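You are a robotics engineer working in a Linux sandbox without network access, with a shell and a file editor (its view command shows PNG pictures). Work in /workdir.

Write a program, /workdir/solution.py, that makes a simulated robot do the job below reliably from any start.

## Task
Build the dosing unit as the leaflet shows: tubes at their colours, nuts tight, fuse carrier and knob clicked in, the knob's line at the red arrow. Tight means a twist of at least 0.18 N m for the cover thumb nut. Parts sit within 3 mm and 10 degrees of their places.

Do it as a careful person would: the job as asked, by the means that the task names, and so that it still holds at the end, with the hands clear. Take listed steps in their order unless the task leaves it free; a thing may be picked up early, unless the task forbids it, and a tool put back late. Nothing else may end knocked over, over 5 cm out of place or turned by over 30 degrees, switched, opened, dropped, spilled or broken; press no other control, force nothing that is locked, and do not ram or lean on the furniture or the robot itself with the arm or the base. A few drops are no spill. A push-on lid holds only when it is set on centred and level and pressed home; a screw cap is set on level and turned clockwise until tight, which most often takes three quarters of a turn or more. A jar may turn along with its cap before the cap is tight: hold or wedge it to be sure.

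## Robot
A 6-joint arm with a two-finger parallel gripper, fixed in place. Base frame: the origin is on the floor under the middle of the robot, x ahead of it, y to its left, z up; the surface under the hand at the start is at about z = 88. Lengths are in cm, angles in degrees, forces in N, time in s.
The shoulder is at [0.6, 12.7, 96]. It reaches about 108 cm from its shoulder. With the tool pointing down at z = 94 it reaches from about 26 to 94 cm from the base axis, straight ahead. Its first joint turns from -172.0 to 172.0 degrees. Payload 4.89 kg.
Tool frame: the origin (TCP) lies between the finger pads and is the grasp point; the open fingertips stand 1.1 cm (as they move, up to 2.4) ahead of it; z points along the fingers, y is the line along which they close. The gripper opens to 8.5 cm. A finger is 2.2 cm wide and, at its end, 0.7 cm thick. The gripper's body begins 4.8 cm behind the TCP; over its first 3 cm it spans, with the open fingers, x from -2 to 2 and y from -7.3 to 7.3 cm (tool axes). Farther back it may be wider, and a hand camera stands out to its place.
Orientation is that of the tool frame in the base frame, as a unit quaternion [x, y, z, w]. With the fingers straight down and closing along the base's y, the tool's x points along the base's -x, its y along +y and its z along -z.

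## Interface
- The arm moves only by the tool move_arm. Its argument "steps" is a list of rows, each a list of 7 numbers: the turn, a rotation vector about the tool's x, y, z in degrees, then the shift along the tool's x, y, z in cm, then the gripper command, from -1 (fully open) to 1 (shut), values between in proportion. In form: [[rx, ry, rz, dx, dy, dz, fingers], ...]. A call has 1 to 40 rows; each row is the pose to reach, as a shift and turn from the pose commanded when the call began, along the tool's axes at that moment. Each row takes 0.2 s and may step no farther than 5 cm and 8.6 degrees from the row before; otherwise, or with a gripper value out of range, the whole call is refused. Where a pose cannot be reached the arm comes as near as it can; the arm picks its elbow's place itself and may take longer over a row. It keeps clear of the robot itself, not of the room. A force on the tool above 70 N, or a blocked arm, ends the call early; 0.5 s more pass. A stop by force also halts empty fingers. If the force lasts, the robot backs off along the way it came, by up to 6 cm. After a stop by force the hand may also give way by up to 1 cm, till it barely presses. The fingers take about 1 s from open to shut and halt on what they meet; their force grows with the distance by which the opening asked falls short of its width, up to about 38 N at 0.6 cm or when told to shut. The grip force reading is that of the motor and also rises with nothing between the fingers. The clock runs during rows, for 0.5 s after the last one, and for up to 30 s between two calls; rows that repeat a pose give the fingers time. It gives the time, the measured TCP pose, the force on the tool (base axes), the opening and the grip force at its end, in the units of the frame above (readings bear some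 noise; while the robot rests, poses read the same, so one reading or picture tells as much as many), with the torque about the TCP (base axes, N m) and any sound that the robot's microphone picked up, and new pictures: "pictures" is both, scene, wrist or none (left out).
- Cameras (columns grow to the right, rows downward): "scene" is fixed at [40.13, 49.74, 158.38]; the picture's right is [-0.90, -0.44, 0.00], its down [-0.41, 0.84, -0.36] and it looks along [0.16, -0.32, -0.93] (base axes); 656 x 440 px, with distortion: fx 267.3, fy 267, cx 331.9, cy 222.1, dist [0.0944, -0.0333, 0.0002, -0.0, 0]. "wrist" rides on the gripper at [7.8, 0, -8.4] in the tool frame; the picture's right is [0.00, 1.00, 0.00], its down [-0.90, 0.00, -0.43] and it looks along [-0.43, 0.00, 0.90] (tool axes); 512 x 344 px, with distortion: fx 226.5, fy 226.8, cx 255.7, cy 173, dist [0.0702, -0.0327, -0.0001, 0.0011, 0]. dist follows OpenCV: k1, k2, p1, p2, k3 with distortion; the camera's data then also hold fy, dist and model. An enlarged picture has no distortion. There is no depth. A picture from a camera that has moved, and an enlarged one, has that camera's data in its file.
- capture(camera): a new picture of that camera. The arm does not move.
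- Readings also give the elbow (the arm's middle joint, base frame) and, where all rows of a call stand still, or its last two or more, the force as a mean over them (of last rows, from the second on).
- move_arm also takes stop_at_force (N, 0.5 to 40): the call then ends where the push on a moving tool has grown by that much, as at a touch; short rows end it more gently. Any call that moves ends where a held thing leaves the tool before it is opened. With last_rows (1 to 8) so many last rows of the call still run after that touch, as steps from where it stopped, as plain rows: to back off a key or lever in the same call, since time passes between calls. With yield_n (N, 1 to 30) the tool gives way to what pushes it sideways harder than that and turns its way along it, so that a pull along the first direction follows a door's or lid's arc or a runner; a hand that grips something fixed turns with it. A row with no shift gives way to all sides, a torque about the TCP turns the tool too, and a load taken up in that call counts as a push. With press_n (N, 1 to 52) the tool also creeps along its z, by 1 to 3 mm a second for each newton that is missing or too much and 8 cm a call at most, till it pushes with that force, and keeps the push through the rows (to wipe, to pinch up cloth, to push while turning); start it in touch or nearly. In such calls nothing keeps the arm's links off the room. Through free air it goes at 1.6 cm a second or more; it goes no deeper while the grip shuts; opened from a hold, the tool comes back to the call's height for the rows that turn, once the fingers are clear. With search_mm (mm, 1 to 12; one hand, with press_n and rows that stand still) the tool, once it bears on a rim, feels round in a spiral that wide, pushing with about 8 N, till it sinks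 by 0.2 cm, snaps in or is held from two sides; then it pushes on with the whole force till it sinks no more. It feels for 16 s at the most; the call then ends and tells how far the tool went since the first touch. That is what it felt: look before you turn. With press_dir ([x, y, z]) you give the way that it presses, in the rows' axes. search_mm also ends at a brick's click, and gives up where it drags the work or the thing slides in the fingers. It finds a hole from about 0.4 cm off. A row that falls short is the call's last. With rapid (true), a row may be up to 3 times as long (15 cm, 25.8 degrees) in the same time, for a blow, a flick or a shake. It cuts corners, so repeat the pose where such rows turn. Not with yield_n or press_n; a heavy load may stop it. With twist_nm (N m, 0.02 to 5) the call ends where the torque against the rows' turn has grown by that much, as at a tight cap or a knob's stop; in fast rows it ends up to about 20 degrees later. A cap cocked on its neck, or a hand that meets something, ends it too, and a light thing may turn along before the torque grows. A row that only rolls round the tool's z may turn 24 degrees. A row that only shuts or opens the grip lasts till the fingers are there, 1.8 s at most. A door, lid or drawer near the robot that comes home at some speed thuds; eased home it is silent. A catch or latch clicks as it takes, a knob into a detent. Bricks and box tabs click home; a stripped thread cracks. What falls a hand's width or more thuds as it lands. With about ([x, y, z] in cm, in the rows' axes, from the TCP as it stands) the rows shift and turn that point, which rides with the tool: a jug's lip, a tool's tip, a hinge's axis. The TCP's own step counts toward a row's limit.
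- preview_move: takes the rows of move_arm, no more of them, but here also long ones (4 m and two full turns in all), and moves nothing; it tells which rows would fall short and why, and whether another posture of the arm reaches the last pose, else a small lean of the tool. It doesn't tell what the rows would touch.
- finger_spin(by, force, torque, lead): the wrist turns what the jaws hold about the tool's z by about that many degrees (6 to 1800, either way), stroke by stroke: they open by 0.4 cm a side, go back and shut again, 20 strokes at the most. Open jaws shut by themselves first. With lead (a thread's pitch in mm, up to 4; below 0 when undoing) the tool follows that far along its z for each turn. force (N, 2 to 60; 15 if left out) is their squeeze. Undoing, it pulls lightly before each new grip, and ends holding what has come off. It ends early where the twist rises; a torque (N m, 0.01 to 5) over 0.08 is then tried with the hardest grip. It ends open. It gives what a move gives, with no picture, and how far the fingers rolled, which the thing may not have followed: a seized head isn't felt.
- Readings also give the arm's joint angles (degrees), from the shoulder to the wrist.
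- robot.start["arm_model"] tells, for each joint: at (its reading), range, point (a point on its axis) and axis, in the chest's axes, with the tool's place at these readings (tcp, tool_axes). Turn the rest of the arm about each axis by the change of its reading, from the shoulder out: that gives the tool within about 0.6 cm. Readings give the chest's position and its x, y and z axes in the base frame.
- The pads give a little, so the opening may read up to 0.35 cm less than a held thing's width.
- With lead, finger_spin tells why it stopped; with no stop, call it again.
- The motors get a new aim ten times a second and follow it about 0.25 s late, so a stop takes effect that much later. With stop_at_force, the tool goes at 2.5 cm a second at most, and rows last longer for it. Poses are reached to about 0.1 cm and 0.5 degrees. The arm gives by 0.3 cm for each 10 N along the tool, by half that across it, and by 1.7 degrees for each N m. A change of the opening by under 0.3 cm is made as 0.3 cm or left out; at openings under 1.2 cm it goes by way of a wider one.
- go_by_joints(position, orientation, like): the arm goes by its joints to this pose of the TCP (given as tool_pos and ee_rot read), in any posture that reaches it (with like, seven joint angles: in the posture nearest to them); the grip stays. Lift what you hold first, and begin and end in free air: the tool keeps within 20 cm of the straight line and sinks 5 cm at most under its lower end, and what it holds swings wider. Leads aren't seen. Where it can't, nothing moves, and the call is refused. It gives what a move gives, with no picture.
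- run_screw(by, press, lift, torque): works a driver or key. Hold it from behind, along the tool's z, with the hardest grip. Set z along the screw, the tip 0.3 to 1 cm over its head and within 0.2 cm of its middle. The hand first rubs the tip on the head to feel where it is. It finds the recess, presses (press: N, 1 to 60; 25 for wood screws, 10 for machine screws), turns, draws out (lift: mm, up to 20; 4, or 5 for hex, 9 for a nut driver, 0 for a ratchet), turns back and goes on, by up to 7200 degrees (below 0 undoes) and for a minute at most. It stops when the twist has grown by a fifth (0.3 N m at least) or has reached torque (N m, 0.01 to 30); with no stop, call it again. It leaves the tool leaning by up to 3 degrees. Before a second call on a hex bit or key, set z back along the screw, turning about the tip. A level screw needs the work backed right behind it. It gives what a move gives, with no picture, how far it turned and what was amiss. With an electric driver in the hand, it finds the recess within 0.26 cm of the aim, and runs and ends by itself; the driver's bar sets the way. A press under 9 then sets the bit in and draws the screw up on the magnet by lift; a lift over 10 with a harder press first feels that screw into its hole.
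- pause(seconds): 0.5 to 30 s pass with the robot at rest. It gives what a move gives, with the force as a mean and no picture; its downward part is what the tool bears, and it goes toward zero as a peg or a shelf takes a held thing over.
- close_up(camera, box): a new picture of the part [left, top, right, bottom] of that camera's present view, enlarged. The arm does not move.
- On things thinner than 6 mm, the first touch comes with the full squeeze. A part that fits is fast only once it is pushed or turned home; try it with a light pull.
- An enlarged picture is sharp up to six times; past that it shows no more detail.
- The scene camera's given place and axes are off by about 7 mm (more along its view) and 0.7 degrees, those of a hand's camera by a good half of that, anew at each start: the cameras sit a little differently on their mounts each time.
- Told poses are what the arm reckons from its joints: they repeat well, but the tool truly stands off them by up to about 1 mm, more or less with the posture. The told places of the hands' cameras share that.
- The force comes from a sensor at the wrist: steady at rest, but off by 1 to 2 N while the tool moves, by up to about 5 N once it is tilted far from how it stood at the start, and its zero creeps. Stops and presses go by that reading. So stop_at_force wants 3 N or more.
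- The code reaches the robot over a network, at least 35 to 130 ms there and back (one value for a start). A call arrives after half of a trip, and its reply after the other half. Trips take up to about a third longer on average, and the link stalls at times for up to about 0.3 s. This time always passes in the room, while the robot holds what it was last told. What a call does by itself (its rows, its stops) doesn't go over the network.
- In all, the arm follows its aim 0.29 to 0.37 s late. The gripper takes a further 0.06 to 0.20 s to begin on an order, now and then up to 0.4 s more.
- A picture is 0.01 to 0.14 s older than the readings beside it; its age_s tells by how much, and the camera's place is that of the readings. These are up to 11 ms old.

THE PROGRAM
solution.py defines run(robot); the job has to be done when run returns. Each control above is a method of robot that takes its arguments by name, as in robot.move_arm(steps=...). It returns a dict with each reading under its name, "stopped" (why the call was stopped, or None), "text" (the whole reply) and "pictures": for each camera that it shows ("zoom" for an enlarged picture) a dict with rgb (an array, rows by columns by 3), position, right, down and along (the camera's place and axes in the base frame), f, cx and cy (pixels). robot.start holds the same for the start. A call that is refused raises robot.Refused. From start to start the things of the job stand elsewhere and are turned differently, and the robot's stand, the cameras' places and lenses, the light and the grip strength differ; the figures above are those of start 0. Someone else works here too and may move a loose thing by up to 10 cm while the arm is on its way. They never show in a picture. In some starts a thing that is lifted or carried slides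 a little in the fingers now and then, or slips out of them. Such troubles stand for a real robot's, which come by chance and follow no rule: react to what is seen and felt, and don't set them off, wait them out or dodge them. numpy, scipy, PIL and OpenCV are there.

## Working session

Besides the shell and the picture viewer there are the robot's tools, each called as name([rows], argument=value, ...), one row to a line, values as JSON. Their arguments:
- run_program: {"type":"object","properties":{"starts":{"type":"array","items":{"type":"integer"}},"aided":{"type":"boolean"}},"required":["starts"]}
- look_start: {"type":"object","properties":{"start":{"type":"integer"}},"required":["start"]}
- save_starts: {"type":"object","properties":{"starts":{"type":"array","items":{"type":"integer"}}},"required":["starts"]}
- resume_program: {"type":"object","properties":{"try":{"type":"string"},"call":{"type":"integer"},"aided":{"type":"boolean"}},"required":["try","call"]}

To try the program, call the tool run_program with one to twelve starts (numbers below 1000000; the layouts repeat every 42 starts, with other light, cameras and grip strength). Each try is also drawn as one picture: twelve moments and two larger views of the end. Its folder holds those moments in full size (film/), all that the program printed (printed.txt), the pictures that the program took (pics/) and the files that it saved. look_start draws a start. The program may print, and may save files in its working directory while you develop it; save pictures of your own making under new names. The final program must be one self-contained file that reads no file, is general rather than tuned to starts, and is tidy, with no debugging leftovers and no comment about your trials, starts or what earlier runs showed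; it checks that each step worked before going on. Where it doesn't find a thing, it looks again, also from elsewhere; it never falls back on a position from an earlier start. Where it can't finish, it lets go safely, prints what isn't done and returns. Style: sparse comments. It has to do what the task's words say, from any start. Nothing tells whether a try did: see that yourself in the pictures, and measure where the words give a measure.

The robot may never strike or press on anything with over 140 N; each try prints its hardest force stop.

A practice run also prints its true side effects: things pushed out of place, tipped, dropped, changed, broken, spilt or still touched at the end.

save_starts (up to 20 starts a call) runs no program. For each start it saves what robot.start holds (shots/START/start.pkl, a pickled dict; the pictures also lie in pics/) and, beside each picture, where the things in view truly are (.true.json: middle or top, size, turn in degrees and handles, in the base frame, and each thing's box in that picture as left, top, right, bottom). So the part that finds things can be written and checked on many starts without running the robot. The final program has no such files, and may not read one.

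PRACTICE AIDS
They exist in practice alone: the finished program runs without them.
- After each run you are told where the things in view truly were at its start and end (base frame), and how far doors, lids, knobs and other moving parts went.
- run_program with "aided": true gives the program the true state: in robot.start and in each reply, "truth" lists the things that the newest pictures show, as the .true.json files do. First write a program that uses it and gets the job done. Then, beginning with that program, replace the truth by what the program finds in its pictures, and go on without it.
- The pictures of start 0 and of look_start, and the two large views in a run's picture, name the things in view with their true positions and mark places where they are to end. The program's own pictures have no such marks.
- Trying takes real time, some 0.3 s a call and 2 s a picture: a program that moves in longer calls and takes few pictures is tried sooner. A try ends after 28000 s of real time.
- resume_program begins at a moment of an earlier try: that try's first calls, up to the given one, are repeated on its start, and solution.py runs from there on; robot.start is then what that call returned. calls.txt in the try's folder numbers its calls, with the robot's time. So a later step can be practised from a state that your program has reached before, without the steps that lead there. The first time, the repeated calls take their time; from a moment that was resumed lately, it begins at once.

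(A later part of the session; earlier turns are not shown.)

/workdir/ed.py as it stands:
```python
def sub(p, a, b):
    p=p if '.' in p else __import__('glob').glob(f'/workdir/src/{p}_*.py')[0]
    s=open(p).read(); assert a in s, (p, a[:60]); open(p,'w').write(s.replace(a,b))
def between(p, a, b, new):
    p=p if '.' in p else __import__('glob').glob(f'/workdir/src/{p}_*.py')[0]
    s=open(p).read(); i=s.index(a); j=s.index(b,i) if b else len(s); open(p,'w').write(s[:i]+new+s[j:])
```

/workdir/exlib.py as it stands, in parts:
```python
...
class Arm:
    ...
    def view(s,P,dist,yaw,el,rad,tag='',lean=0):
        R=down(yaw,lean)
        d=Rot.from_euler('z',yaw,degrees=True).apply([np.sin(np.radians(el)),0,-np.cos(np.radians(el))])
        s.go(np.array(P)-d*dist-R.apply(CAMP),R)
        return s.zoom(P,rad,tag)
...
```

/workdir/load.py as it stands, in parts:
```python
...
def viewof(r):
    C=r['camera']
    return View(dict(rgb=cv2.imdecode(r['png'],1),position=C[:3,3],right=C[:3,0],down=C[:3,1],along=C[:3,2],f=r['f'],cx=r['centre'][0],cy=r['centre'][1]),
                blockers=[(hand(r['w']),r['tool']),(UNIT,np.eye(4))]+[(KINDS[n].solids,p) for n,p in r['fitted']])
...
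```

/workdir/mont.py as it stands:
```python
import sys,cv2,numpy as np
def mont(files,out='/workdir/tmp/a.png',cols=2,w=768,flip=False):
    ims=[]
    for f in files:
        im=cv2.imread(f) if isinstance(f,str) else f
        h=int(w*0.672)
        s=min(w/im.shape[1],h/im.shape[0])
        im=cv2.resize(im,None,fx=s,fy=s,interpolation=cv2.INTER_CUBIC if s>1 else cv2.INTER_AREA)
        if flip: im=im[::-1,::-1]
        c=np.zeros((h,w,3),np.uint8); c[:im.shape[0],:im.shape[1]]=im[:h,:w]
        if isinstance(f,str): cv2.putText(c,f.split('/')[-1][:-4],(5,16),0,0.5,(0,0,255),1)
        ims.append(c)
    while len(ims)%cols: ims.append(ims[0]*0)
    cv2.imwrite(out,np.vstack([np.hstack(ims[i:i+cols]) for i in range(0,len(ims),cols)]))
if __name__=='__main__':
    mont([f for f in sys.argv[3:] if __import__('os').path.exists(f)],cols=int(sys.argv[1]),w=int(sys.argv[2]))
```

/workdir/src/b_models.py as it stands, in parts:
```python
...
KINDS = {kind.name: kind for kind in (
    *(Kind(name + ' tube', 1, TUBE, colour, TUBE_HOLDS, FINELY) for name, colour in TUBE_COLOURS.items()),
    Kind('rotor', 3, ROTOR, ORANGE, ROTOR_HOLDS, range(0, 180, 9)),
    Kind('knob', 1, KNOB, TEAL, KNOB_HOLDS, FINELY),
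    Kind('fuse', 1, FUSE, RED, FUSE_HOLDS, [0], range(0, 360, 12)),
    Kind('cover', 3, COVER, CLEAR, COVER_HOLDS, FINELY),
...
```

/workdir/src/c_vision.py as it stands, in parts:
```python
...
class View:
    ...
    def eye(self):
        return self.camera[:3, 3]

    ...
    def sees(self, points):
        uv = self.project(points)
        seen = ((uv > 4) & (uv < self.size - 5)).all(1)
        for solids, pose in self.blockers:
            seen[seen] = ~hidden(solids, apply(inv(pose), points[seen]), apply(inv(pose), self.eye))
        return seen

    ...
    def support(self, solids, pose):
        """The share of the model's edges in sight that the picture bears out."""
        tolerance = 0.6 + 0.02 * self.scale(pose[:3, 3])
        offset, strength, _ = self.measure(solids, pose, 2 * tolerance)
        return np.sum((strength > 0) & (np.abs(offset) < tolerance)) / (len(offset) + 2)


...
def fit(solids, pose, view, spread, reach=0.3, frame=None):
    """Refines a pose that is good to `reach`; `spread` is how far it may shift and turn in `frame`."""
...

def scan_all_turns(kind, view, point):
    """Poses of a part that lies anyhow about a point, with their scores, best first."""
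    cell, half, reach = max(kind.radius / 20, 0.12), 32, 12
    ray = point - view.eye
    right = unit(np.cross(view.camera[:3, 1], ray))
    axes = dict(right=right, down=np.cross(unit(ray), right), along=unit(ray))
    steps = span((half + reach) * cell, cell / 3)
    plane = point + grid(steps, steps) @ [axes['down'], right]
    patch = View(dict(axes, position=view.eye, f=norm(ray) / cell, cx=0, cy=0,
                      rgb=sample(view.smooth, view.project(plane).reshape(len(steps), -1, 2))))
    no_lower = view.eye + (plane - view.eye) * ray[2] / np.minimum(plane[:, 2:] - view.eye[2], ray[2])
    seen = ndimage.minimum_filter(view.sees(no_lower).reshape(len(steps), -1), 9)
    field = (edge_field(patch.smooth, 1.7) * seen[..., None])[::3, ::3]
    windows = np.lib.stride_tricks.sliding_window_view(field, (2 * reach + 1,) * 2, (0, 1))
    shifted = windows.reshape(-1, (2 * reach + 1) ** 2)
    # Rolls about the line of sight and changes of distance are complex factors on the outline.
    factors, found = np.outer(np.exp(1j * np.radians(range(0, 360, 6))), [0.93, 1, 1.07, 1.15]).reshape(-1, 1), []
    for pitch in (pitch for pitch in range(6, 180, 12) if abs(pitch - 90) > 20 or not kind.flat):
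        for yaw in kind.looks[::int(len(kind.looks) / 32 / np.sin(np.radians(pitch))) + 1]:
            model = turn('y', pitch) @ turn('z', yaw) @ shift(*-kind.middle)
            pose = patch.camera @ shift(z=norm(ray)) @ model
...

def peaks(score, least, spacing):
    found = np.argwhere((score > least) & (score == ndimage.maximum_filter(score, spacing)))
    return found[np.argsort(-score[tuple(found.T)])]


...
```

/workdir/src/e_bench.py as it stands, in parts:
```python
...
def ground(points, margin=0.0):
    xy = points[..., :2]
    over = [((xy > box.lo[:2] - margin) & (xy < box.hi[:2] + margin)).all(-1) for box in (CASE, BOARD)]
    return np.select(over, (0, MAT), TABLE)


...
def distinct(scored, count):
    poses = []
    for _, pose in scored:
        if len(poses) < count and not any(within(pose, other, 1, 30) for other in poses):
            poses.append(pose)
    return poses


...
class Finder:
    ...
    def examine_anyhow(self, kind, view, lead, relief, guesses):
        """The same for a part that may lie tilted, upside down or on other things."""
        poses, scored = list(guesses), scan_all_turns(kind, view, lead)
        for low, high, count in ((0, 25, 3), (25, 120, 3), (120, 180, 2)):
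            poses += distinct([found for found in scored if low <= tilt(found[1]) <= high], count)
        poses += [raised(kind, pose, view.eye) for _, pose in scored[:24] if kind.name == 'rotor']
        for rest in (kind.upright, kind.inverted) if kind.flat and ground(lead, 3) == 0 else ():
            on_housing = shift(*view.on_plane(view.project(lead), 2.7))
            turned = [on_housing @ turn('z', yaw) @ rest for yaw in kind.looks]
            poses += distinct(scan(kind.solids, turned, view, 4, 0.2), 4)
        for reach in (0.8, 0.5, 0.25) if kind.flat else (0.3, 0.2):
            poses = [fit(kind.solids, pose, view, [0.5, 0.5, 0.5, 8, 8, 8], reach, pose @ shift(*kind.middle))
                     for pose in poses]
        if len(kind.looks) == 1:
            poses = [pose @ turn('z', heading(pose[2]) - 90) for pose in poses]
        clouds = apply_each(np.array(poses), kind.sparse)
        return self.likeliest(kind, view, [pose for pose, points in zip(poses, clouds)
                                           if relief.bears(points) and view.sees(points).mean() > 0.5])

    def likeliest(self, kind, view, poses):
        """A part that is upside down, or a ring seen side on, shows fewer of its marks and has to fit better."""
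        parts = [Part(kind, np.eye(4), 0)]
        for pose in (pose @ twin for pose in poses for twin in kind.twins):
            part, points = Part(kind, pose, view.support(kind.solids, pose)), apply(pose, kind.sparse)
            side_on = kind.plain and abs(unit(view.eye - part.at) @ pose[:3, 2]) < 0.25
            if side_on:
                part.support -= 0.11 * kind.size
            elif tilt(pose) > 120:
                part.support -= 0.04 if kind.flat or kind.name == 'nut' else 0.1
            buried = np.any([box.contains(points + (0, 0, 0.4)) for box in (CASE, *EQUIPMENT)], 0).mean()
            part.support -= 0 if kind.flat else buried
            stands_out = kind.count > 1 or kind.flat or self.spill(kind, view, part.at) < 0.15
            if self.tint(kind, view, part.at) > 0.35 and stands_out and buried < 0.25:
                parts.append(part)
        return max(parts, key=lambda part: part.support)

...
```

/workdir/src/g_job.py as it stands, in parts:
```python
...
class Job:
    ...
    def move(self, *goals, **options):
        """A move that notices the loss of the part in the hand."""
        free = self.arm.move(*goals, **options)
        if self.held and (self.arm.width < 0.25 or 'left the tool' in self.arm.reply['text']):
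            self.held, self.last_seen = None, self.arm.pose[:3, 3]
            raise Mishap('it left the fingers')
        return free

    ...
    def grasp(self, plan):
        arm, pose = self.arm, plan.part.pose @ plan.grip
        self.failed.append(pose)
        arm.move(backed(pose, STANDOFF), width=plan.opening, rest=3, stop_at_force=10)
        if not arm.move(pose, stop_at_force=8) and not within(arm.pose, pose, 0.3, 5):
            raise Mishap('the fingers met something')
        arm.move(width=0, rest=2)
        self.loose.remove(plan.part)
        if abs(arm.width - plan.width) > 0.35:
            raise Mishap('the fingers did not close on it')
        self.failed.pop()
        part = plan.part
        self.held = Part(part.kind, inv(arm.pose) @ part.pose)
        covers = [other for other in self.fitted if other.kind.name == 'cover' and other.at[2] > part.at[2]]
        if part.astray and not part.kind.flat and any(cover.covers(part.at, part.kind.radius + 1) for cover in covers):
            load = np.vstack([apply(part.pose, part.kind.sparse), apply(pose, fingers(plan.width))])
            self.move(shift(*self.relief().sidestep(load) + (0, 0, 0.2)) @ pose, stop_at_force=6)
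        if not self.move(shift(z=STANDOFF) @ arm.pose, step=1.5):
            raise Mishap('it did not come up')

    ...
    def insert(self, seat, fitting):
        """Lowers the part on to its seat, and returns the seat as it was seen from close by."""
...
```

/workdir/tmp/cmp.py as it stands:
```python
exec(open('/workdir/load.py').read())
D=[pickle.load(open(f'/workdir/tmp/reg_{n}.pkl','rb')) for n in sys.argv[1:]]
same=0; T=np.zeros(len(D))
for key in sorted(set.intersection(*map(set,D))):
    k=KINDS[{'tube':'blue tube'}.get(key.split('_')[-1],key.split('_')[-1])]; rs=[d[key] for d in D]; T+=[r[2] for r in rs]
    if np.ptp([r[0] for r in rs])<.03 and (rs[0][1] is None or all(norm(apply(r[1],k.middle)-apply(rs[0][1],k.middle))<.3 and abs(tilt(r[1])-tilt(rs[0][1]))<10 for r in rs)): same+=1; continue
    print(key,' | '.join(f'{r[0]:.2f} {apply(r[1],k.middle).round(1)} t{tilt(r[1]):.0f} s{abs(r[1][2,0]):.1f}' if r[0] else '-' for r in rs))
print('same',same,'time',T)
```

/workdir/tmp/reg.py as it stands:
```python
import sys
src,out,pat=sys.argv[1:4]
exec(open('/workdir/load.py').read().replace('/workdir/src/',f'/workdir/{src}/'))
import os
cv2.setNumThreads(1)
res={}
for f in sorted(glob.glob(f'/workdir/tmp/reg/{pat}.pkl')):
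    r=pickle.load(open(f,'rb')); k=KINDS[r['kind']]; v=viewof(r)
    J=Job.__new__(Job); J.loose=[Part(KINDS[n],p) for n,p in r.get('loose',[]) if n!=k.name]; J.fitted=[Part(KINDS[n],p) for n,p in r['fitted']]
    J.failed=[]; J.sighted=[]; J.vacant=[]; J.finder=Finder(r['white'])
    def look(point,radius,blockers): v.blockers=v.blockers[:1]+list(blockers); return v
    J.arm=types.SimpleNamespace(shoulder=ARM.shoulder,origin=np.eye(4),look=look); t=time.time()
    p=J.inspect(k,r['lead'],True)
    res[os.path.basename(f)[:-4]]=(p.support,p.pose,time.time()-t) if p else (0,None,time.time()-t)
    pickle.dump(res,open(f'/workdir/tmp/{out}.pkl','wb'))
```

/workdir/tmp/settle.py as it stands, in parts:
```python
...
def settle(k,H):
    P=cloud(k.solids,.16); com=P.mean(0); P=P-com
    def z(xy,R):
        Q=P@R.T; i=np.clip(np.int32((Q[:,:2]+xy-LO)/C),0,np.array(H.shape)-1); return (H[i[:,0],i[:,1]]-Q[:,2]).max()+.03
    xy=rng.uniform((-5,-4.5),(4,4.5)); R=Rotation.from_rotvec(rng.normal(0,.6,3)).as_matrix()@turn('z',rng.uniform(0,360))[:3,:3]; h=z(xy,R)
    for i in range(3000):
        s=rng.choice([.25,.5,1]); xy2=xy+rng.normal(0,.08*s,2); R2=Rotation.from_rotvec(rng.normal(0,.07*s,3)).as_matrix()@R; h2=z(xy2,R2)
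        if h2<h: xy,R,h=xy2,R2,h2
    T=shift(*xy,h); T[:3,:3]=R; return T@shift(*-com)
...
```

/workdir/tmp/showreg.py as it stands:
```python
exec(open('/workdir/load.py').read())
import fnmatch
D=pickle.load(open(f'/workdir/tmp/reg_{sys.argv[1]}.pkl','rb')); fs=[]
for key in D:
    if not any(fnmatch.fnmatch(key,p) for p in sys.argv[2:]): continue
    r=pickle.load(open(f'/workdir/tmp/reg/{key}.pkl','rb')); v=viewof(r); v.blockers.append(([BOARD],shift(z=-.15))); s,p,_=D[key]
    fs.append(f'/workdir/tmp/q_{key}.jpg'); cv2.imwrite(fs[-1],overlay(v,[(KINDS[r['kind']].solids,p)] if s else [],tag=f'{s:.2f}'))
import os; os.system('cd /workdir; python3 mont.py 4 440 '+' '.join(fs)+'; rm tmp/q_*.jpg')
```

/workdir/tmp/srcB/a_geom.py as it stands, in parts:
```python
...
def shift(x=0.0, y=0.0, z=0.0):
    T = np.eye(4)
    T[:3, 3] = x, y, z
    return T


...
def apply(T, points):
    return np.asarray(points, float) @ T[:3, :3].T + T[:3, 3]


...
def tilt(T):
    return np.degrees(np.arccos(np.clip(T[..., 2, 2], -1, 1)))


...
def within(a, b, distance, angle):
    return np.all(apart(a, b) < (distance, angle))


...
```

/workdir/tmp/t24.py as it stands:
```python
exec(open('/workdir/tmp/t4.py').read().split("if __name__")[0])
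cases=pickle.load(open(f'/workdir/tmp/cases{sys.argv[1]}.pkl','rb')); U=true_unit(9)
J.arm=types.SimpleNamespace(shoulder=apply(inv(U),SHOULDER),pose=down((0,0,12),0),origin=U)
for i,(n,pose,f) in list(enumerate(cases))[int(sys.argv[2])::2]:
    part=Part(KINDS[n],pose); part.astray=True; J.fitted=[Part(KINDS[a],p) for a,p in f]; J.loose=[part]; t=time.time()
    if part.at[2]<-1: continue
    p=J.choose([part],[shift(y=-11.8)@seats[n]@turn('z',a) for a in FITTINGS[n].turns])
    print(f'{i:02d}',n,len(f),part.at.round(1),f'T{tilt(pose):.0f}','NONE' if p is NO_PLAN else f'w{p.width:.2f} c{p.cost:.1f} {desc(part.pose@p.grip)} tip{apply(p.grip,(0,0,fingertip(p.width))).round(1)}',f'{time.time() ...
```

```bash
cd /workdir && export OMP_NUM_THREADS=1 OPENBLAS_NUM_THREADS=1 && cat > tmp/e1.py <<'E'
import sys; sys.path.insert(0,'.')
from ed import *
sub('g',"self.arm.width < 0.25 or","self.arm.width < 0.12 or")
sub('g',"if abs(arm.width - plan.width) > 0.35:","if abs(arm.width - plan.width) > min(0.35, 0.6 * plan.width):")
E
python3 tmp/e1.py; sed -e 's/rng.normal(0,.6,3)/rng.normal(0,1.2,3)/' -e "s/for n,f,c in .*/for n,f,c in (('rotor',rot[:1],24),('roller',rot,8),('roller',rot+rol[:3],8),('roller',rot+rol[3:4],8),('roller',rot+rol[:4],4)):/" -e 's/(-5,-4.5),(4,4.5)/(-3.5,-3),(3,3)/' tmp/settle.py > tmp/settle2.py; timeout 200 python3 tmp/settle2.py 1; (nohup sh -c 'python3 tmp/t24.py 1 0; python3 tmp/t24.py 1 1' > tmp/t24_1.txt 2>&1 &); sleep 450; cat tmp/t24_1.txt
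```

```text
00 rotor 1 [-0.3  1.   0.9] T94 w4.10 c33.6 y-96t11 tip[ 0.  -0.1  1.6] 5s
02 rotor 1 [1.3 0.3 1.3] T114 w0.35 c36.8 y-19t26 tip[-1.6 -0.5  0.2] 4s
04 rotor 1 [0.4 1.2 1.4] T3 w3.90 c46.9 y-135t10 tip[0.2 0.7 1. ] 10s
06 rotor 1 [-2.4  0.   1.4] T0 w1.60 c5.1 y59t10 tip[-0.9  0.   0.9] 0s
08 rotor 1 [-0.  -1.   0.9] T95 w4.10 c34.2 y96t12 tip[0.  0.1 1.6] 4s
10 rotor 1 [-2.1 -0.8  0.8] T90 w0.35 c31.5 y-66t0 tip[-2.   0.3  0.2] 4s
12 rotor 1 [-3.1  0.9  0.9] T96 w2.00 c33.7 y-23t13 tip[-0.6  0.1  1. ] 4s
14 rotor 1 [-2.7 -1.1  0.9] T98 w0.35 c35.1 y0t8 tip[2.6 0.2 0.2] 4s
16 rotor 1 [ 0.3 -1.2  1.4] T3 w4.09 c47.1 y120t10 tip[-0.1  0.7  1. ] 10s
18 rotor 1 [ 1.  -2.2  1.7] T107 w0.35 c34.3 y-46t17 tip[1.9 0.2 0.2] 4s
20 rotor 1 [1.1 0.4 2. ] T75 w2.00 c32.2 y37t17 tip[0.4 0.1 1. ] 5s
22 rotor 1 [-1.2  0.7  0.8] T90 w2.00 c31.7 y-57t0 tip[-0.2  0.1  1. ] 4s
24 roller 3 [1.7 1.4 0.9] T139 w1.89 c66.1 y45t20 tip[0.3 0.  0.4] 29s
26 roller 3 [ 1.2 -1.5  1. ] T108 w2.30 c63.8 y135t0 tip[ 0.2 -0.4  0.7] 27s
28 roller 3 [ 0.5 -1.8  0.9] T90 w1.67 c62.7 y-57t25 tip[-0.6 -0.5  0.8] 27s
30 roller 3 [ 0.4 -1.2  0.9] T90 w1.92 c61.9 y105t10 tip[-0.2  0.   1.4] 29s
32 roller 6 [-3.3  0.4  1.2] T0 w1.78 c2.8 y-7t0 tip[-0.  0.  1.] 1s
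34 roller 6 [0.8 1.5 1.5] T35 w1.78 c62.9 y-92t35 tip[0.2 0.7 1.1] 30s
36 roller 6 [-1.7 -1.8  0.9] T90 w1.67 c61.0 y43t19 tip[0.4 0.1 0.8] 10s
38 roller 6 [-3.   0.9  0.9] T90 w1.67 c31.9 y-24t15 tip[0.4 0.5 0.8] 2s
40 roller 4 [ 1.  -1.6  1.2] T0 w1.78 c57.3 y115t0 tip[ 0.  -0.1  1. ] 31s
42 roller 4 [-0.5  1.9  0.9] T90 w2.38 c49.2 y-90t10 tip[0.2 0.5 1.3] 9s
44 roller 4 [-2.2  1.9  0.9] T90 w1.67 c59.5 y-81t18 tip[-0.1 -0.4  0.8] 10s
46 roller 4 [ 1.2 -1.4  1.2] T0 w1.78 c58.6 y120t0 tip[-0.3  0.   1. ] 31s
48 roller 7 [-1.1 -1.7  1.2] T0 w1.78 c7.8 y92t10 tip[-0.1 -0.4  0.9] 1s
50 roller 7 [-1.1  1.9  1.2] T0 w1.78 c8.8 y-86t10 tip[-0.4  0.2  1.2] 1s
01 rotor 1 [0.7 1.6 1.9] T112 w0.50 c26.7 y-60t58 tip[2.  0.  1.2] 3s
03 rotor 1 [ 1.4 -1.1  0.7] T180 NONE 34s
05 rotor 1 [0.3 1.4 1.4] T3 w4.08 c46.3 y-120t10 tip[-0.1 -0.5  0.9] 10s
07 rotor 1 [-2.3  2.1  1.4] T72 w4.10 c34.6 y89t21 tip[ 0.  -0.1  1.6] 4s
09 rotor 1 [ 0.2 -1.7  0.9] T92 w0.35 c31.6 y11t2 tip[-2.   0.3  0.2] 4s
11 rotor 1 [ 1.3 -0.   1.8] T10 w0.50 c59.3 y84t2 tip[-2.   0.   0.9] 29s
13 rotor 1 [-1.9 -0.5  1.7] T10 w0.50 c14.8 y88t10 tip[2.2 0.  0.6] 2s
15 rotor 1 [-1.  -1.   0.8] T90 w4.10 c26.8 y-84t30 tip[-0.  -0.2  1.4] 2s
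17 rotor 1 [-1.7  0.   0.8] T90 w2.00 c30.5 y40t0 tip[0.4 0.1 1. ] 4s
19 rotor 1 [2.4 0.5 1.7] T105 w0.35 c36.4 y32t16 tip[-1.3 -0.8  0.2] 4s
21 rotor 1 [-0.6  1.9  0.8] T90 w0.35 c31.1 y-12t0 tip[-2.  -0.3  0.2] 4s
23 rotor 1 [-2.9 -0.4  1.8] T13 w1.60 c1.3 y-4t3 tip[-0.1  0.   0.7] 0s
25 roller 3 [-2.6  1.7  0.4] T180 w1.78 c63.6 y-86t0 tip[-0.1  0.1  1.3] 9s
27 roller 3 [1.2 1.2 1.5] T41 w1.78 c59.1 y-129t41 tip[-0.2  0.1  0.7] 30s
```

```bash
cd /workdir && sleep 400; tail -n +27 tmp/t24_1.txt; python3 -c "
import pickle; print(len(pickle.load(open('/workdir/tmp/reg_old.pkl','rb'))))"
```

```text
01 rotor 1 [0.7 1.6 1.9] T112 w0.50 c26.7 y-60t58 tip[2.  0.  1.2] 3s
03 rotor 1 [ 1.4 -1.1  0.7] T180 NONE 34s
05 rotor 1 [0.3 1.4 1.4] T3 w4.08 c46.3 y-120t10 tip[-0.1 -0.5  0.9] 10s
07 rotor 1 [-2.3  2.1  1.4] T72 w4.10 c34.6 y89t21 tip[ 0.  -0.1  1.6] 4s
09 rotor 1 [ 0.2 -1.7  0.9] T92 w0.35 c31.6 y11t2 tip[-2.   0.3  0.2] 4s
11 rotor 1 [ 1.3 -0.   1.8] T10 w0.50 c59.3 y84t2 tip[-2.   0.   0.9] 29s
13 rotor 1 [-1.9 -0.5  1.7] T10 w0.50 c14.8 y88t10 tip[2.2 0.  0.6] 2s
15 rotor 1 [-1.  -1.   0.8] T90 w4.10 c26.8 y-84t30 tip[-0.  -0.2  1.4] 2s
17 rotor 1 [-1.7  0.   0.8] T90 w2.00 c30.5 y40t0 tip[0.4 0.1 1. ] 4s
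19 rotor 1 [2.4 0.5 1.7] T105 w0.35 c36.4 y32t16 tip[-1.3 -0.8  0.2] 4s
21 rotor 1 [-0.6  1.9  0.8] T90 w0.35 c31.1 y-12t0 tip[-2.  -0.3  0.2] 4s
23 rotor 1 [-2.9 -0.4  1.8] T13 w1.60 c1.3 y-4t3 tip[-0.1  0.   0.7] 0s
25 roller 3 [-2.6  1.7  0.4] T180 w1.78 c63.6 y-86t0 tip[-0.1  0.1  1.3] 9s
27 roller 3 [1.2 1.2 1.5] T41 w1.78 c59.1 y-129t41 tip[-0.2  0.1  0.7] 30s
29 roller 3 [1.7 1.5 1.4] T52 w2.03 c61.9 y45t10 tip[-0.3  0.   0.6] 28s
31 roller 3 [1.1 1.7 1.2] T72 w2.23 c61.2 y-135t0 tip[-0.3 -0.1  0.7] 25s
33 roller 6 [ 0.6 -2.1  0.9] T90 NONE 26s
35 roller 6 [-2.1 -1.3  0.9] T90 w1.67 c66.3 y39t35 tip[ 0.4 -0.2  0.8] 9s
37 roller 6 [-2.4  2.1  0.9] T90 w1.78 c61.3 y77t20 tip[-0.1  0.1  1.5] 9s
39 roller 6 [0.5 1.3 0.9] T90 NONE 26s
41 roller 4 [-1.4 -1.4  0.9] T90 w1.78 c67.4 y81t27 tip[-0.1  0.1  0.7] 9s
43 roller 4 [-0.5  1.7  1.5] T30 w1.78 c8.3 y-90t10 tip[-0.  -0.5  0.9] 0s
45 roller 4 [ 1.1 -1.9  0.9] T138 w1.82 c63.6 y120t10 tip[ 0.  -0.1  1.2] 28s
47 roller 4 [ 0.  -0.1  3.3] T0 w1.78 c1.0 y-0t0 tip[-0.  -0.   0.7] 1s
49 roller 7 [0.4 1.3 0.9] T90 NONE 27s
51 roller 7 [-2.7 -1.9  0.9] T90 NONE 10s
642
```

```bash
cd /workdir && export OMP_NUM_THREADS=1 OPENBLAS_NUM_THREADS=1 && rm -rf tmp/srcA && cp -r src tmp/srcA && (python3 tmp/reg.py tmp/srcA reg_N1 '02[0-5]*' & python3 tmp/reg.py tmp/srcA reg_N2 '02[6-8]*'; wait); python3 -c "
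import pickle; d={**pickle.load(open('/workdir/tmp/reg_N1.pkl','rb')),**pickle.load(open('/workdir/tmp/reg_N2.pkl','rb'))}; pickle.dump(d,open('/workdir/tmp/reg_N.pkl','wb'))"; python3 tmp/cmp.py old N > tmp/cmp.txt; wc -l tmp/cmp.txt
```

```text
Still running in the background as job /tmp/bash_jobs.1000/5d7c9f9afcb6 (pid 5871).
```

```bash
cd /workdir && wc -l tmp/cmp.txt; grep -v roller tmp/cmp.txt | tr -s ' '; echo; grep roller tmp/cmp.txt | grep -E '0\.(7[4-9]|[89][0-9]) \[' | tr -s ' '
```

```text
75 tmp/cmp.txt
021_8_0188_cover 0.59 [ 20.1 -33.8 -4.7] t10 s0.1 | -
021_8_0193_cover 0.66 [ 20.2 -33.8 -4.7] t12 s0.1 | 0.80 [ 20.4 -33.7 -4.9] t11 s0.1
023_173_0109_rotor 0.63 [14. 2. -4.] t94 s0.9 | 0.72 [14. 2. -4.] t94 s0.9
023_173_0111_rotor 0.67 [14.1 1.9 -4.1] t117 s0.0 | 0.71 [14. 2. -4.] t90 s0.0
023_173_0375_cover 0.77 [ 18.4 -34.8 -4.5] t1 s0.0 | 0.73 [ 18.3 -34.7 -4.5] t0 s0.0
023_173_0403_nut 0.81 [ 1.7 -2.4 3.4] t177 s0.0 | -
023_181_0289_cover 0.68 [ 2.5 -12.6 3.9] t13 s0.2 | 0.57 [ -1.7 -11.5 1.5] t3 s0.0
025_211_0391_nut 0.55 [-4.5 -5.3 3.7] t50 s0.7 | -
025_211_0393_nut - | 0.56 [-2.9 -5.5 3.4] t50 s0.7
025_215_0290_cover 0.82 [ 1. -13.2 3.8] t11 s0.2 | 0.57 [ -0.2 -13.4 2.9] t5 s0.1
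025_215_0346_cover 0.72 [ 19.7 -34.5 -4.7] t10 s0.1 | 0.69 [ 19.5 -34.4 -4.5] t10 s0.1
025_224_0334_cover - | 0.58 [ -7.8 -23.6 -3.1] t30 s0.5
025_224_0399_cover - | 0.56 [ -7.7 -27.8 -5.4] t46 s0.6
025_224_0535_nut 0.83 [20.2 5.7 -4.8] t54 s0.7 | 0.91 [20.2 5.7 -4.8] t53 s0.8
025_224_0537_nut 0.80 [20.2 5.7 -4.8] t53 s0.8 | 0.91 [20.2 5.7 -4.8] t53 s0.8
026_253_0361_nut 0.79 [10.7 22.6 -3.7] t90 s0.9 | 0.73 [10.7 22.6 -3.7] t90 s0.9
026_260_0136_rotor 0.69 [ 8.7 8.6 -4.5] t106 s0.1 | 0.71 [ 8.9 8.6 -4.9] t105 s0.2
026_260_0158_rotor 0.65 [-20.8 12. -5.1] t103 s0.3 | 0.70 [-20.8 12. -5.1] t102 s0.3
026_260_0160_rotor - | 0.71 [-20.8 12. -5.3] t89 s0.0
026_260_0167_rotor 0.66 [-20.6 12. -5.5] t104 s0.1 | 0.77 [-20.7 12. -5.3] t90 s0.0
026_260_0170_rotor 0.75 [-20.8 12. -5.2] t90 s0.0 | 0.81 [-20.8 12. -5.3] t89 s0.0
026_260_0174_rotor 0.58 [-19.7 12. -3. ] t71 s0.9 | 0.80 [-20.8 12. -5.3] t92 s0.0
026_260_0440_cover 0.69 [-16.1 -14.4 -5.9] t2 s0.0 | 0.64 [-16.7 -14.1 -4.3] t1 s0.0
026_266_0435_tube 0.73 [-0.8 8.5 4.3] t26 s0.3 | -
026_266_0604_knob 0.80 [ 10.5 -14.3 -4.2] t90 s1.0 | 0.74 [ 10.5 -14.3 -4.2] t90 s1.0
026_271_0319_cover 0.82 [-13.4 -22.4 -4.7] t10 s0.1 | 0.77 [-13.4 -22.4 -4.7] t8 s0.1
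026_282_0274_cover 0.70 [ 1.5 -0.6 3.7] t12 s0.2 | -
028_340_0082_rotor 0.80 [20.3 15.9 -4. ] t23 s0.4 | 0.68 [20.3 15.9 -4. ] t23 s0.4
028_340_0117_rotor 0.89 [20.2 15.9 -3.8] t23 s0.4 | 0.79 [20.2 15.9 -3.8] t23 s0.4
028_345_0110_rotor 0.75 [ 0.7 -10. 1. ] t83 s0.5 | 0.81 [ 0.7 -10. 0.9] t84 s0.0
028_345_0112_rotor - | 0.74 [ 0.6 -10. 0.9] t86 s0.0
028_345_0119_rotor 0.74 [ 0.6 -10. 0.9] t88 s0.3 | 0.80 [ 0.6 -10. 0.9] t88 s0.0
028_345_0218_rotor - | 0.58 [ 0.6 -9.8 0.7] t93 s0.1
028_345_0219_rotor - | 0.62 [ 0.6 -9.8 0.8] t93 s0.1
028_345_0222_rotor - | 0.64 [ 0.4 -10. 0.8] t95 s0.1
028_345_0239_rotor 0.60 [ 0.3 -9.7 1. ] t71 s0.1 | 0.73 [ 0.5 -10. 0.8] t93 s0.1
028_345_0245_rotor 0.62 [ 0. -9.8 0.9] t85 s0.2 | 0.74 [ 0.5 -10. 0.8] t94 s0.1
028_345_0253_rotor 0.61 [ 0.6 -10.2 1. ] t94 s0.1 | 0.70 [ 0.5 -9.8 0.7] t92 s0.1
028_345_0270_rotor - | 0.73 [ 0.5 -10. 0.8] t93 s0.1
028_365_0115_rotor 0.58 [11.5 -0.8 -4. ] t97 s0.0 | 0.81 [11.6 -0.7 -4. ] t90 s0.0
same 568 time [1597.01 1694.95]

025_229_0802_roller 0.74 [19.7 18.9 -5.1] t90 s0.0 | 0.73 [20.5 18.8 -5.1] t90 s0.0
025_240_0315_roller 0.76 [ 20. -13.5 -2.5] t139 s0.0 | 0.68 [ 20. -13.5 -2.5] t139 s0.0
026_266_0197_roller 0.74 [ 20.4 -13.5 -1.8] t40 s0.0 | 0.70 [ 20.4 -13.5 -1.8] t40 s0.0
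028_345_0622_roller 0.73 [1. 1.4 0.6] t74 s0.0 | 0.84 [1.2 1.2 1. ] t111 s0.0
028_355_0259_roller 0.77 [ 2.5 11.2 2.2] t56 s0.0 | 0.57 [ 3. 10.9 2.3] t68 s0.0
```

```bash
cd /workdir && export OMP_NUM_THREADS=1 OPENBLAS_NUM_THREADS=1 && cat > tmp/t37.py <<'E'
exec(open('/workdir/load.py').read())
D=pickle.load(open('tmp/reg_old.pkl','rb')); N=pickle.load(open('tmp/reg_N.pkl','rb'))
src=open('tmp/src_bak_ctx3/c_vision.py').read(); exec(src[src.index('def scan_all_turns'):src.index('def peaks')].replace('scan_all_turns','old_scan'))
for key in ('023_181_0289_cover','025_215_0290_cover','026_282_0274_cover','026_266_0435_tube','023_173_0403_nut','021_8_0193_cover'):
    r=pickle.load(open(f'tmp/reg/{key}.pkl','rb')); k=KINDS[r['kind']]; v=viewof(r); T=max(D[key],N[key],key=lambda x:x[0])[1]
    print(key,'lead',r['lead'],'true',apply(T,k.middle),'eye',v.eye)
    for f in (old_scan,scan_all_turns):
        sc=f(k,v,r['lead']); out=[]
        for low,high in ((0,25),(25,120),(120,180)):
            o=[]
            for g in distinct([x for x in sc if low<=tilt(x[1])<=high],7):
                for reach in (0.8, 0.5, 0.25) if k.flat else (0.3, 0.2): g=fit(k.solids,g,v,[.5,.5,.5,8,8,8],reach,g@shift(*k.middle))
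                o.append(str(int(100*max(v.support(k.solids,g@t) for t in k.twins)))+'*'*any(within(g@t,T,.5,8 if k.flat else 360) for t in k.twins))
            out.append(' '.join(o))
        print('   ',' | '.join(out))
E
timeout 550 python3 tmp/t37.py
```

```text
023_181_0289_cover lead [ -0.76 -11.89   2.3 ] true [  2.52 -12.6    3.86] eye [-8.38 -2.51 20.29]
    43 68* 29 55 25 24 68* | 27 33 40 31 28 8 26 | 26 29 70* 41 36 23 32
    53 65 67 45 31 35 34 | 31 33 21 27 37 27 37 | 15 49 77 67 27 26 41
025_215_0290_cover lead [  1.09 -13.34   3.41] true [  0.98 -13.2    3.75] eye [ -5.54 -19.33  17.94]
    82* 59 32 51 80* 15 36 | 82* 47 37 28 36 47 51 | 34 48 82* 59 52 35 32
    53 45 34 58 42 82* 55 | 45 48 29 43 48 55 49 | 58 44 51 59 54 40 39
026_282_0274_cover lead [-1.1  0.   2.3] true [ 1.51 -0.64  3.72] eye [-9.16  8.57 20.29]
    51 69* 43 48 36 24 17 | 64 24 32 37 21 33 56 | 42 29 29 28 12 38 69*
    25 49 29 51 24 69* 46 | 16 50 29 49 34 25 56 | 55 48 34 24 42 26 54
026_266_0435_tube lead [-0.31  8.6   2.7 ] true [-0.77  8.52  4.3 ] eye [-7.6   9.66 20.49]
    72* 50 24 14 12 27 40 | 21 29 63 31 23 19 27 | 50 22 35 12 17 25 29
    48 61 42 80 51 | 31 28 24 28 19 28 32 | 50 50 35 37 30 19 24
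023_173_0403_nut lead [ 1.62 -2.27  3.36] true [ 1.68 -2.38  3.4 ] eye [ 2.05 -7.45 19.99]
    37* 42* 34* 42 33 56 | 43* 34 39 36 32 24 28 | 84* 83* 40* 35 80* 82* 60
    42 37* 42 42* 33 | 36 34 43* 42 39 36 32 | 41 34* 84* 40* 83* 35 80*
021_8_0193_cover lead [ 21.1  -33.61  -5.7 ] true [ 20.39 -33.73  -4.87] eye [ -0.91 -34.55  20.62]
    66* 58* 51 52 58 41 47 | 42 64 42 35 36 42 44 | 33 54 60* 45 42 65* 47
    66* 58* 51 52 58 41 47 | 42 64 42 35 36 42 44 | 33 54 60* 45 42 65* 47
```

```bash
cd /workdir && export OMP_NUM_THREADS=1 OPENBLAS_NUM_THREADS=1 && cat > tmp/e1.py <<'E'
import sys; sys.path.insert(0,'.')
from ed import *
sub('c',"""    no_lower = view.eye + (plane - view.eye) * ray[2] / np.minimum(plane[:, 2:] - view.eye[2], ray[2])
    seen = ndimage.minimum_filter(view.sees(no_lower).reshape(len(steps), -1), 9)
""","""    no_lower = view.eye + (plane - view.eye) * ray[2] / np.minimum(plane[:, 2:] - view.eye[2], ray[2])
    seen = ndimage.minimum_filter(view.sees(plane if kind.flat else no_lower).reshape(len(steps), -1), 9)
""")
sub('e',"""            part.support -= 0 if kind.flat else buried
""","")
sub('e',"""            buried = np.any(""","""            if not kind.flat:
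                part.support -= np.mean(points[:, 2] < ground(points, -0.6) - 0.4)
            buried = np.any(""")
sub('e',"A part that is upside down, or a ring seen side on, shows fewer of its marks and has to fit better.","A part that is sunk or upside down, or a ring seen side on, shows fewer edges and has to fit better.")
sub('e',"""        for low, high, count in ((0, 25, 3), (25, 120, 3), (120, 180, 2)):
            poses += distinct([found for found in scored if low <= tilt(found[1]) <= high], count)
""","""        for low, high in ((0, 25), (25, 120), (120, 180)):
            poses += distinct([found for found in scored if low <= tilt(found[1]) <= high], 5 if kind.flat else 3)
""")
E
python3 tmp/e1.py; rm -rf tmp/srcA && cp -r src tmp/srcA && (python3 tmp/reg.py tmp/srcA reg_N1 '02[0-5]*' & python3 tmp/reg.py tmp/srcA reg_N2 '02[6-8]*'; wait); python3 -c "
import pickle; d={**pickle.load(open('/workdir/tmp/reg_N1.pkl','rb')),**pickle.load(open('/workdir/tmp/reg_N2.pkl','rb'))}; pickle.dump(d,open('/workdir/tmp/reg_N.pkl','wb'))"; python3 tmp/cmp.py old N > tmp/cmp.txt; wc -l tmp/cmp.txt
```

```text
Still running in the background as job /tmp/bash_jobs.1000/e4e7adf7374d (pid 6094).
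```

```bash
cd /workdir && wc -l tmp/cmp.txt; grep -v -e roller -e 028_345 -e 026_260_01 tmp/cmp.txt | tr -s ' '; echo; grep roller tmp/cmp.txt | grep -E '0\.(7[4-9]|[89][0-9]) \[' | tr -s ' '
```

```text
67 tmp/cmp.txt
021_8_0188_cover 0.59 [ 20.1 -33.8 -4.7] t10 s0.1 | -
021_8_0193_cover 0.66 [ 20.2 -33.8 -4.7] t12 s0.1 | 0.80 [ 20.4 -33.7 -4.9] t11 s0.1
022_151_0253_tube 0.64 [-20.8 27.5 -5. ] t1 s0.0 | 0.67 [-20.8 27.5 -5.3] t5 s0.1
023_173_0109_rotor 0.63 [14. 2. -4.] t94 s0.9 | 0.70 [14. 2. -4.] t93 s0.0
023_173_0111_rotor 0.67 [14.1 1.9 -4.1] t117 s0.0 | 0.71 [14. 2. -4.] t90 s0.0
023_173_0375_cover 0.77 [ 18.4 -34.8 -4.5] t1 s0.0 | 0.73 [ 18.3 -34.7 -4.5] t0 s0.0
025_211_0391_nut 0.55 [-4.5 -5.3 3.7] t50 s0.7 | -
025_211_0393_nut - | 0.56 [-2.9 -5.5 3.4] t50 s0.7
025_215_0346_cover 0.72 [ 19.7 -34.5 -4.7] t10 s0.1 | 0.69 [ 19.5 -34.4 -4.5] t10 s0.1
025_224_0382_cover - | 0.56 [ 24.4 -21.3 6.3] t95 s0.7
025_224_0399_cover - | 0.72 [-10.5 -27.1 -1.8] t111 s0.9
025_224_0402_cover - | 0.75 [-10.7 -30. -2.8] t115 s0.9
025_224_0405_cover - | 0.72 [-11. -24.6 -4. ] t127 s0.8
025_224_0408_cover - | 0.68 [-11.1 -25. -4.2] t127 s0.4
025_224_0535_nut 0.83 [20.2 5.7 -4.8] t54 s0.7 | 0.91 [20.2 5.7 -4.8] t53 s0.8
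025_224_0537_nut 0.80 [20.2 5.7 -4.8] t53 s0.8 | 0.91 [20.2 5.7 -4.8] t53 s0.8
025_235_0337_cover 0.80 [ 12.2 -31.6 -4.5] t1 s0.0 | 0.75 [ 12.1 -31.6 -4.5] t0 s0.0
026_253_0361_nut 0.79 [10.7 22.6 -3.7] t90 s0.9 | 0.73 [10.7 22.6 -3.7] t90 s0.9
026_253_0363_nut 0.59 [10.7 22.2 -4.1] t91 s0.9 | -
026_260_0440_cover 0.69 [-16.1 -14.4 -5.9] t2 s0.0 | 0.64 [-16.7 -14.1 -4.3] t1 s0.0
026_266_0431_tube - | 0.68 [-0.8 8.6 4.3] t25 s0.3
026_266_0604_knob 0.80 [ 10.5 -14.3 -4.2] t90 s1.0 | 0.70 [ 10.5 -14.3 -4.2] t90 s1.0
026_271_0319_cover 0.82 [-13.4 -22.4 -4.7] t10 s0.1 | 0.77 [-13.4 -22.4 -4.7] t8 s0.1
026_282_0322_cover 0.71 [-10.4 -40.2 -4.7] t1 s0.0 | 0.70 [-10.2 -40.4 -5.6] t10 s0.1
028_365_0115_rotor 0.58 [11.5 -0.8 -4. ] t97 s0.0 | 0.81 [11.6 -0.7 -4. ] t90 s0.0
same 576 time [1597.01 1819.29]

025_229_0802_roller 0.74 [19.7 18.9 -5.1] t90 s0.0 | 0.73 [20.5 18.8 -5.1] t90 s0.0
025_240_1096_roller 0.80 [20.6 12.5 -5.5] t87 s0.0 | 0.75 [20.6 12.5 -5.5] t87 s0.0
028_345_0622_roller 0.73 [1. 1.4 0.6] t74 s0.0 | 0.84 [1.2 1.2 1. ] t111 s0.0
028_355_0259_roller 0.77 [ 2.5 11.2 2.2] t56 s0.0 | 0.57 [ 3. 10.9 2.3] t68 s0.0
```

```bash
cd /workdir && python3 tmp/showreg.py N '025_224_0382*' '025_224_0399*' '025_224_040*' '026_253_036[13]*' '026_282_0322*' '026_266_0604*' '026_260_0440*' '022_151_0253*' '021_8_0188*'; grep -n -E "MISHAP|=====|plan" runs/025_start224/log.txt | sed -n '/cover/,$p' | cut -c1-150 | head -24
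```

```text
334:===== cover [ 0.  11.8  2.6] call 269 real 732 cpu 58
335:plan 0.7 w1.2 [  3.62 -32.82  -4.68] yaw-0 lean0 tip [-2.3 -0.   0.5] -> [ 0.  11.8  2.6] yaw0.0 tilt0.0
338:plan 0.4 w1.2 [  3.5  -32.82  -4.52] yaw-0 lean0 tip [-2.3 -0.   0.5] -> [ 0.  11.8  2.6] yaw0.0 tilt0.0
357:===== cover [0.  0.  2.6] call 286 real 782 cpu 60
358:plan 1.5 w1.2 [-12.62 -35.89  -4.65] yaw-13 lean3 tip [-2.3  -0.1   0.66] -> [0.  0.  2.6] yaw0.0 tilt0.0
362:plan 1.4 w1.2 [-12.66 -35.9   -4.62] yaw-13 lean4 tip [-2.3  -0.1   0.66] -> [0.  0.  2.6] yaw0.0 tilt0.0
381:===== cover [  0.  -11.8   2.6] call 304 real 834 cpu 63
382:plan 2.4 w1.2 [ 13.81 -32.84  -4.56] yaw0 lean20 tip [-2.3  -0.19  0.68] -> [  0.  -11.8   2.6] yaw0.0 tilt0.0
386:plan 2.1 w1.2 [ 13.77 -32.82  -4.52] yaw-0 lean20 tip [-2.3  -0.19  0.68] -> [  0.  -11.8   2.6] yaw0.0 tilt0.0
392:MISHAP 312 it left the fingers
558:===== nut [ 4.56 11.8   2.9 ] call 433 real 1472 cpu 294
559:plan 0.8 w2.5 [  9.81 -22.8   -3.9 ] yaw-83 lean0 tip [ 0.   -0.    0.35] -> [ 4.56 11.8   2.9 ] yaw20.0 tilt0.0
563:plan 0.8 w2.5 [ 10.68 -22.44  -3.9 ] yaw-82 lean0 tip [ 0.   -0.    0.35] -> [ 4.56 11.8   2.9 ] yaw20.0 tilt0.0
600:MISHAP 464 it did not go on
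611:plan 1.2 w2.5 [ -0.   -22.98  -3.9 ] yaw6 lean0 tip [0.   0.   0.35] -> [ 4.56 11.8   2.9 ] yaw80.0 tilt0.0
615:plan 1.2 w2.5 [  0.92 -22.65  -3.9 ] yaw26 lean0 tip [0.   0.   0.35] -> [ 4.56 11.8   2.9 ] yaw60.0 tilt0.0
632:===== nut [4.56 0.   2.9 ] call 489 real 1650 cpu 302
633:plan 0.8 w2.5 [-21.66  -0.07  -5.1 ] yaw74 lean0 tip [-0.   -0.    0.35] -> [4.56 0.   2.9 ] yaw-160.0 tilt0.0
637:plan 0.8 w2.5 [-21.66  -0.04  -5.11] yaw74 lean0 tip [0.   0.   0.35] -> [4.56 0.   2.9 ] yaw0.0 tilt0.0
654:===== nut [  4.56 -11.8    2.9 ] call 505 real 1685 cpu 304
655:plan 7.9 w2.5 [ 14.72 -23.21  -3.9 ] yaw117 lean10 tip [ 0.24 -0.42  0.43] -> [ -3.  -32.   -4.8] yaw-15.0 tilt0.0
659:plan 7.9 w2.5 [ 15.57 -22.77  -3.9 ] yaw137 lean10 tip [ 0.53 -0.44  0.46] -> [-21. -12.  -6.] yaw-15.0 tilt0.0
672:plan 0.8 w2.5 [-21.  -12.   -5.1] yaw105 lean0 tip [-0.    0.    0.35] -> [  4.56 -11.8    2.9 ] yaw0.0 tilt0.0
676:plan 0.8 w2.5 [-20.94 -11.96  -5.11] yaw105 lean0 tip [-0.    0.    0.35] -> [  4.56 -11.8    2.9 ] yaw20.0 tilt0.0
```

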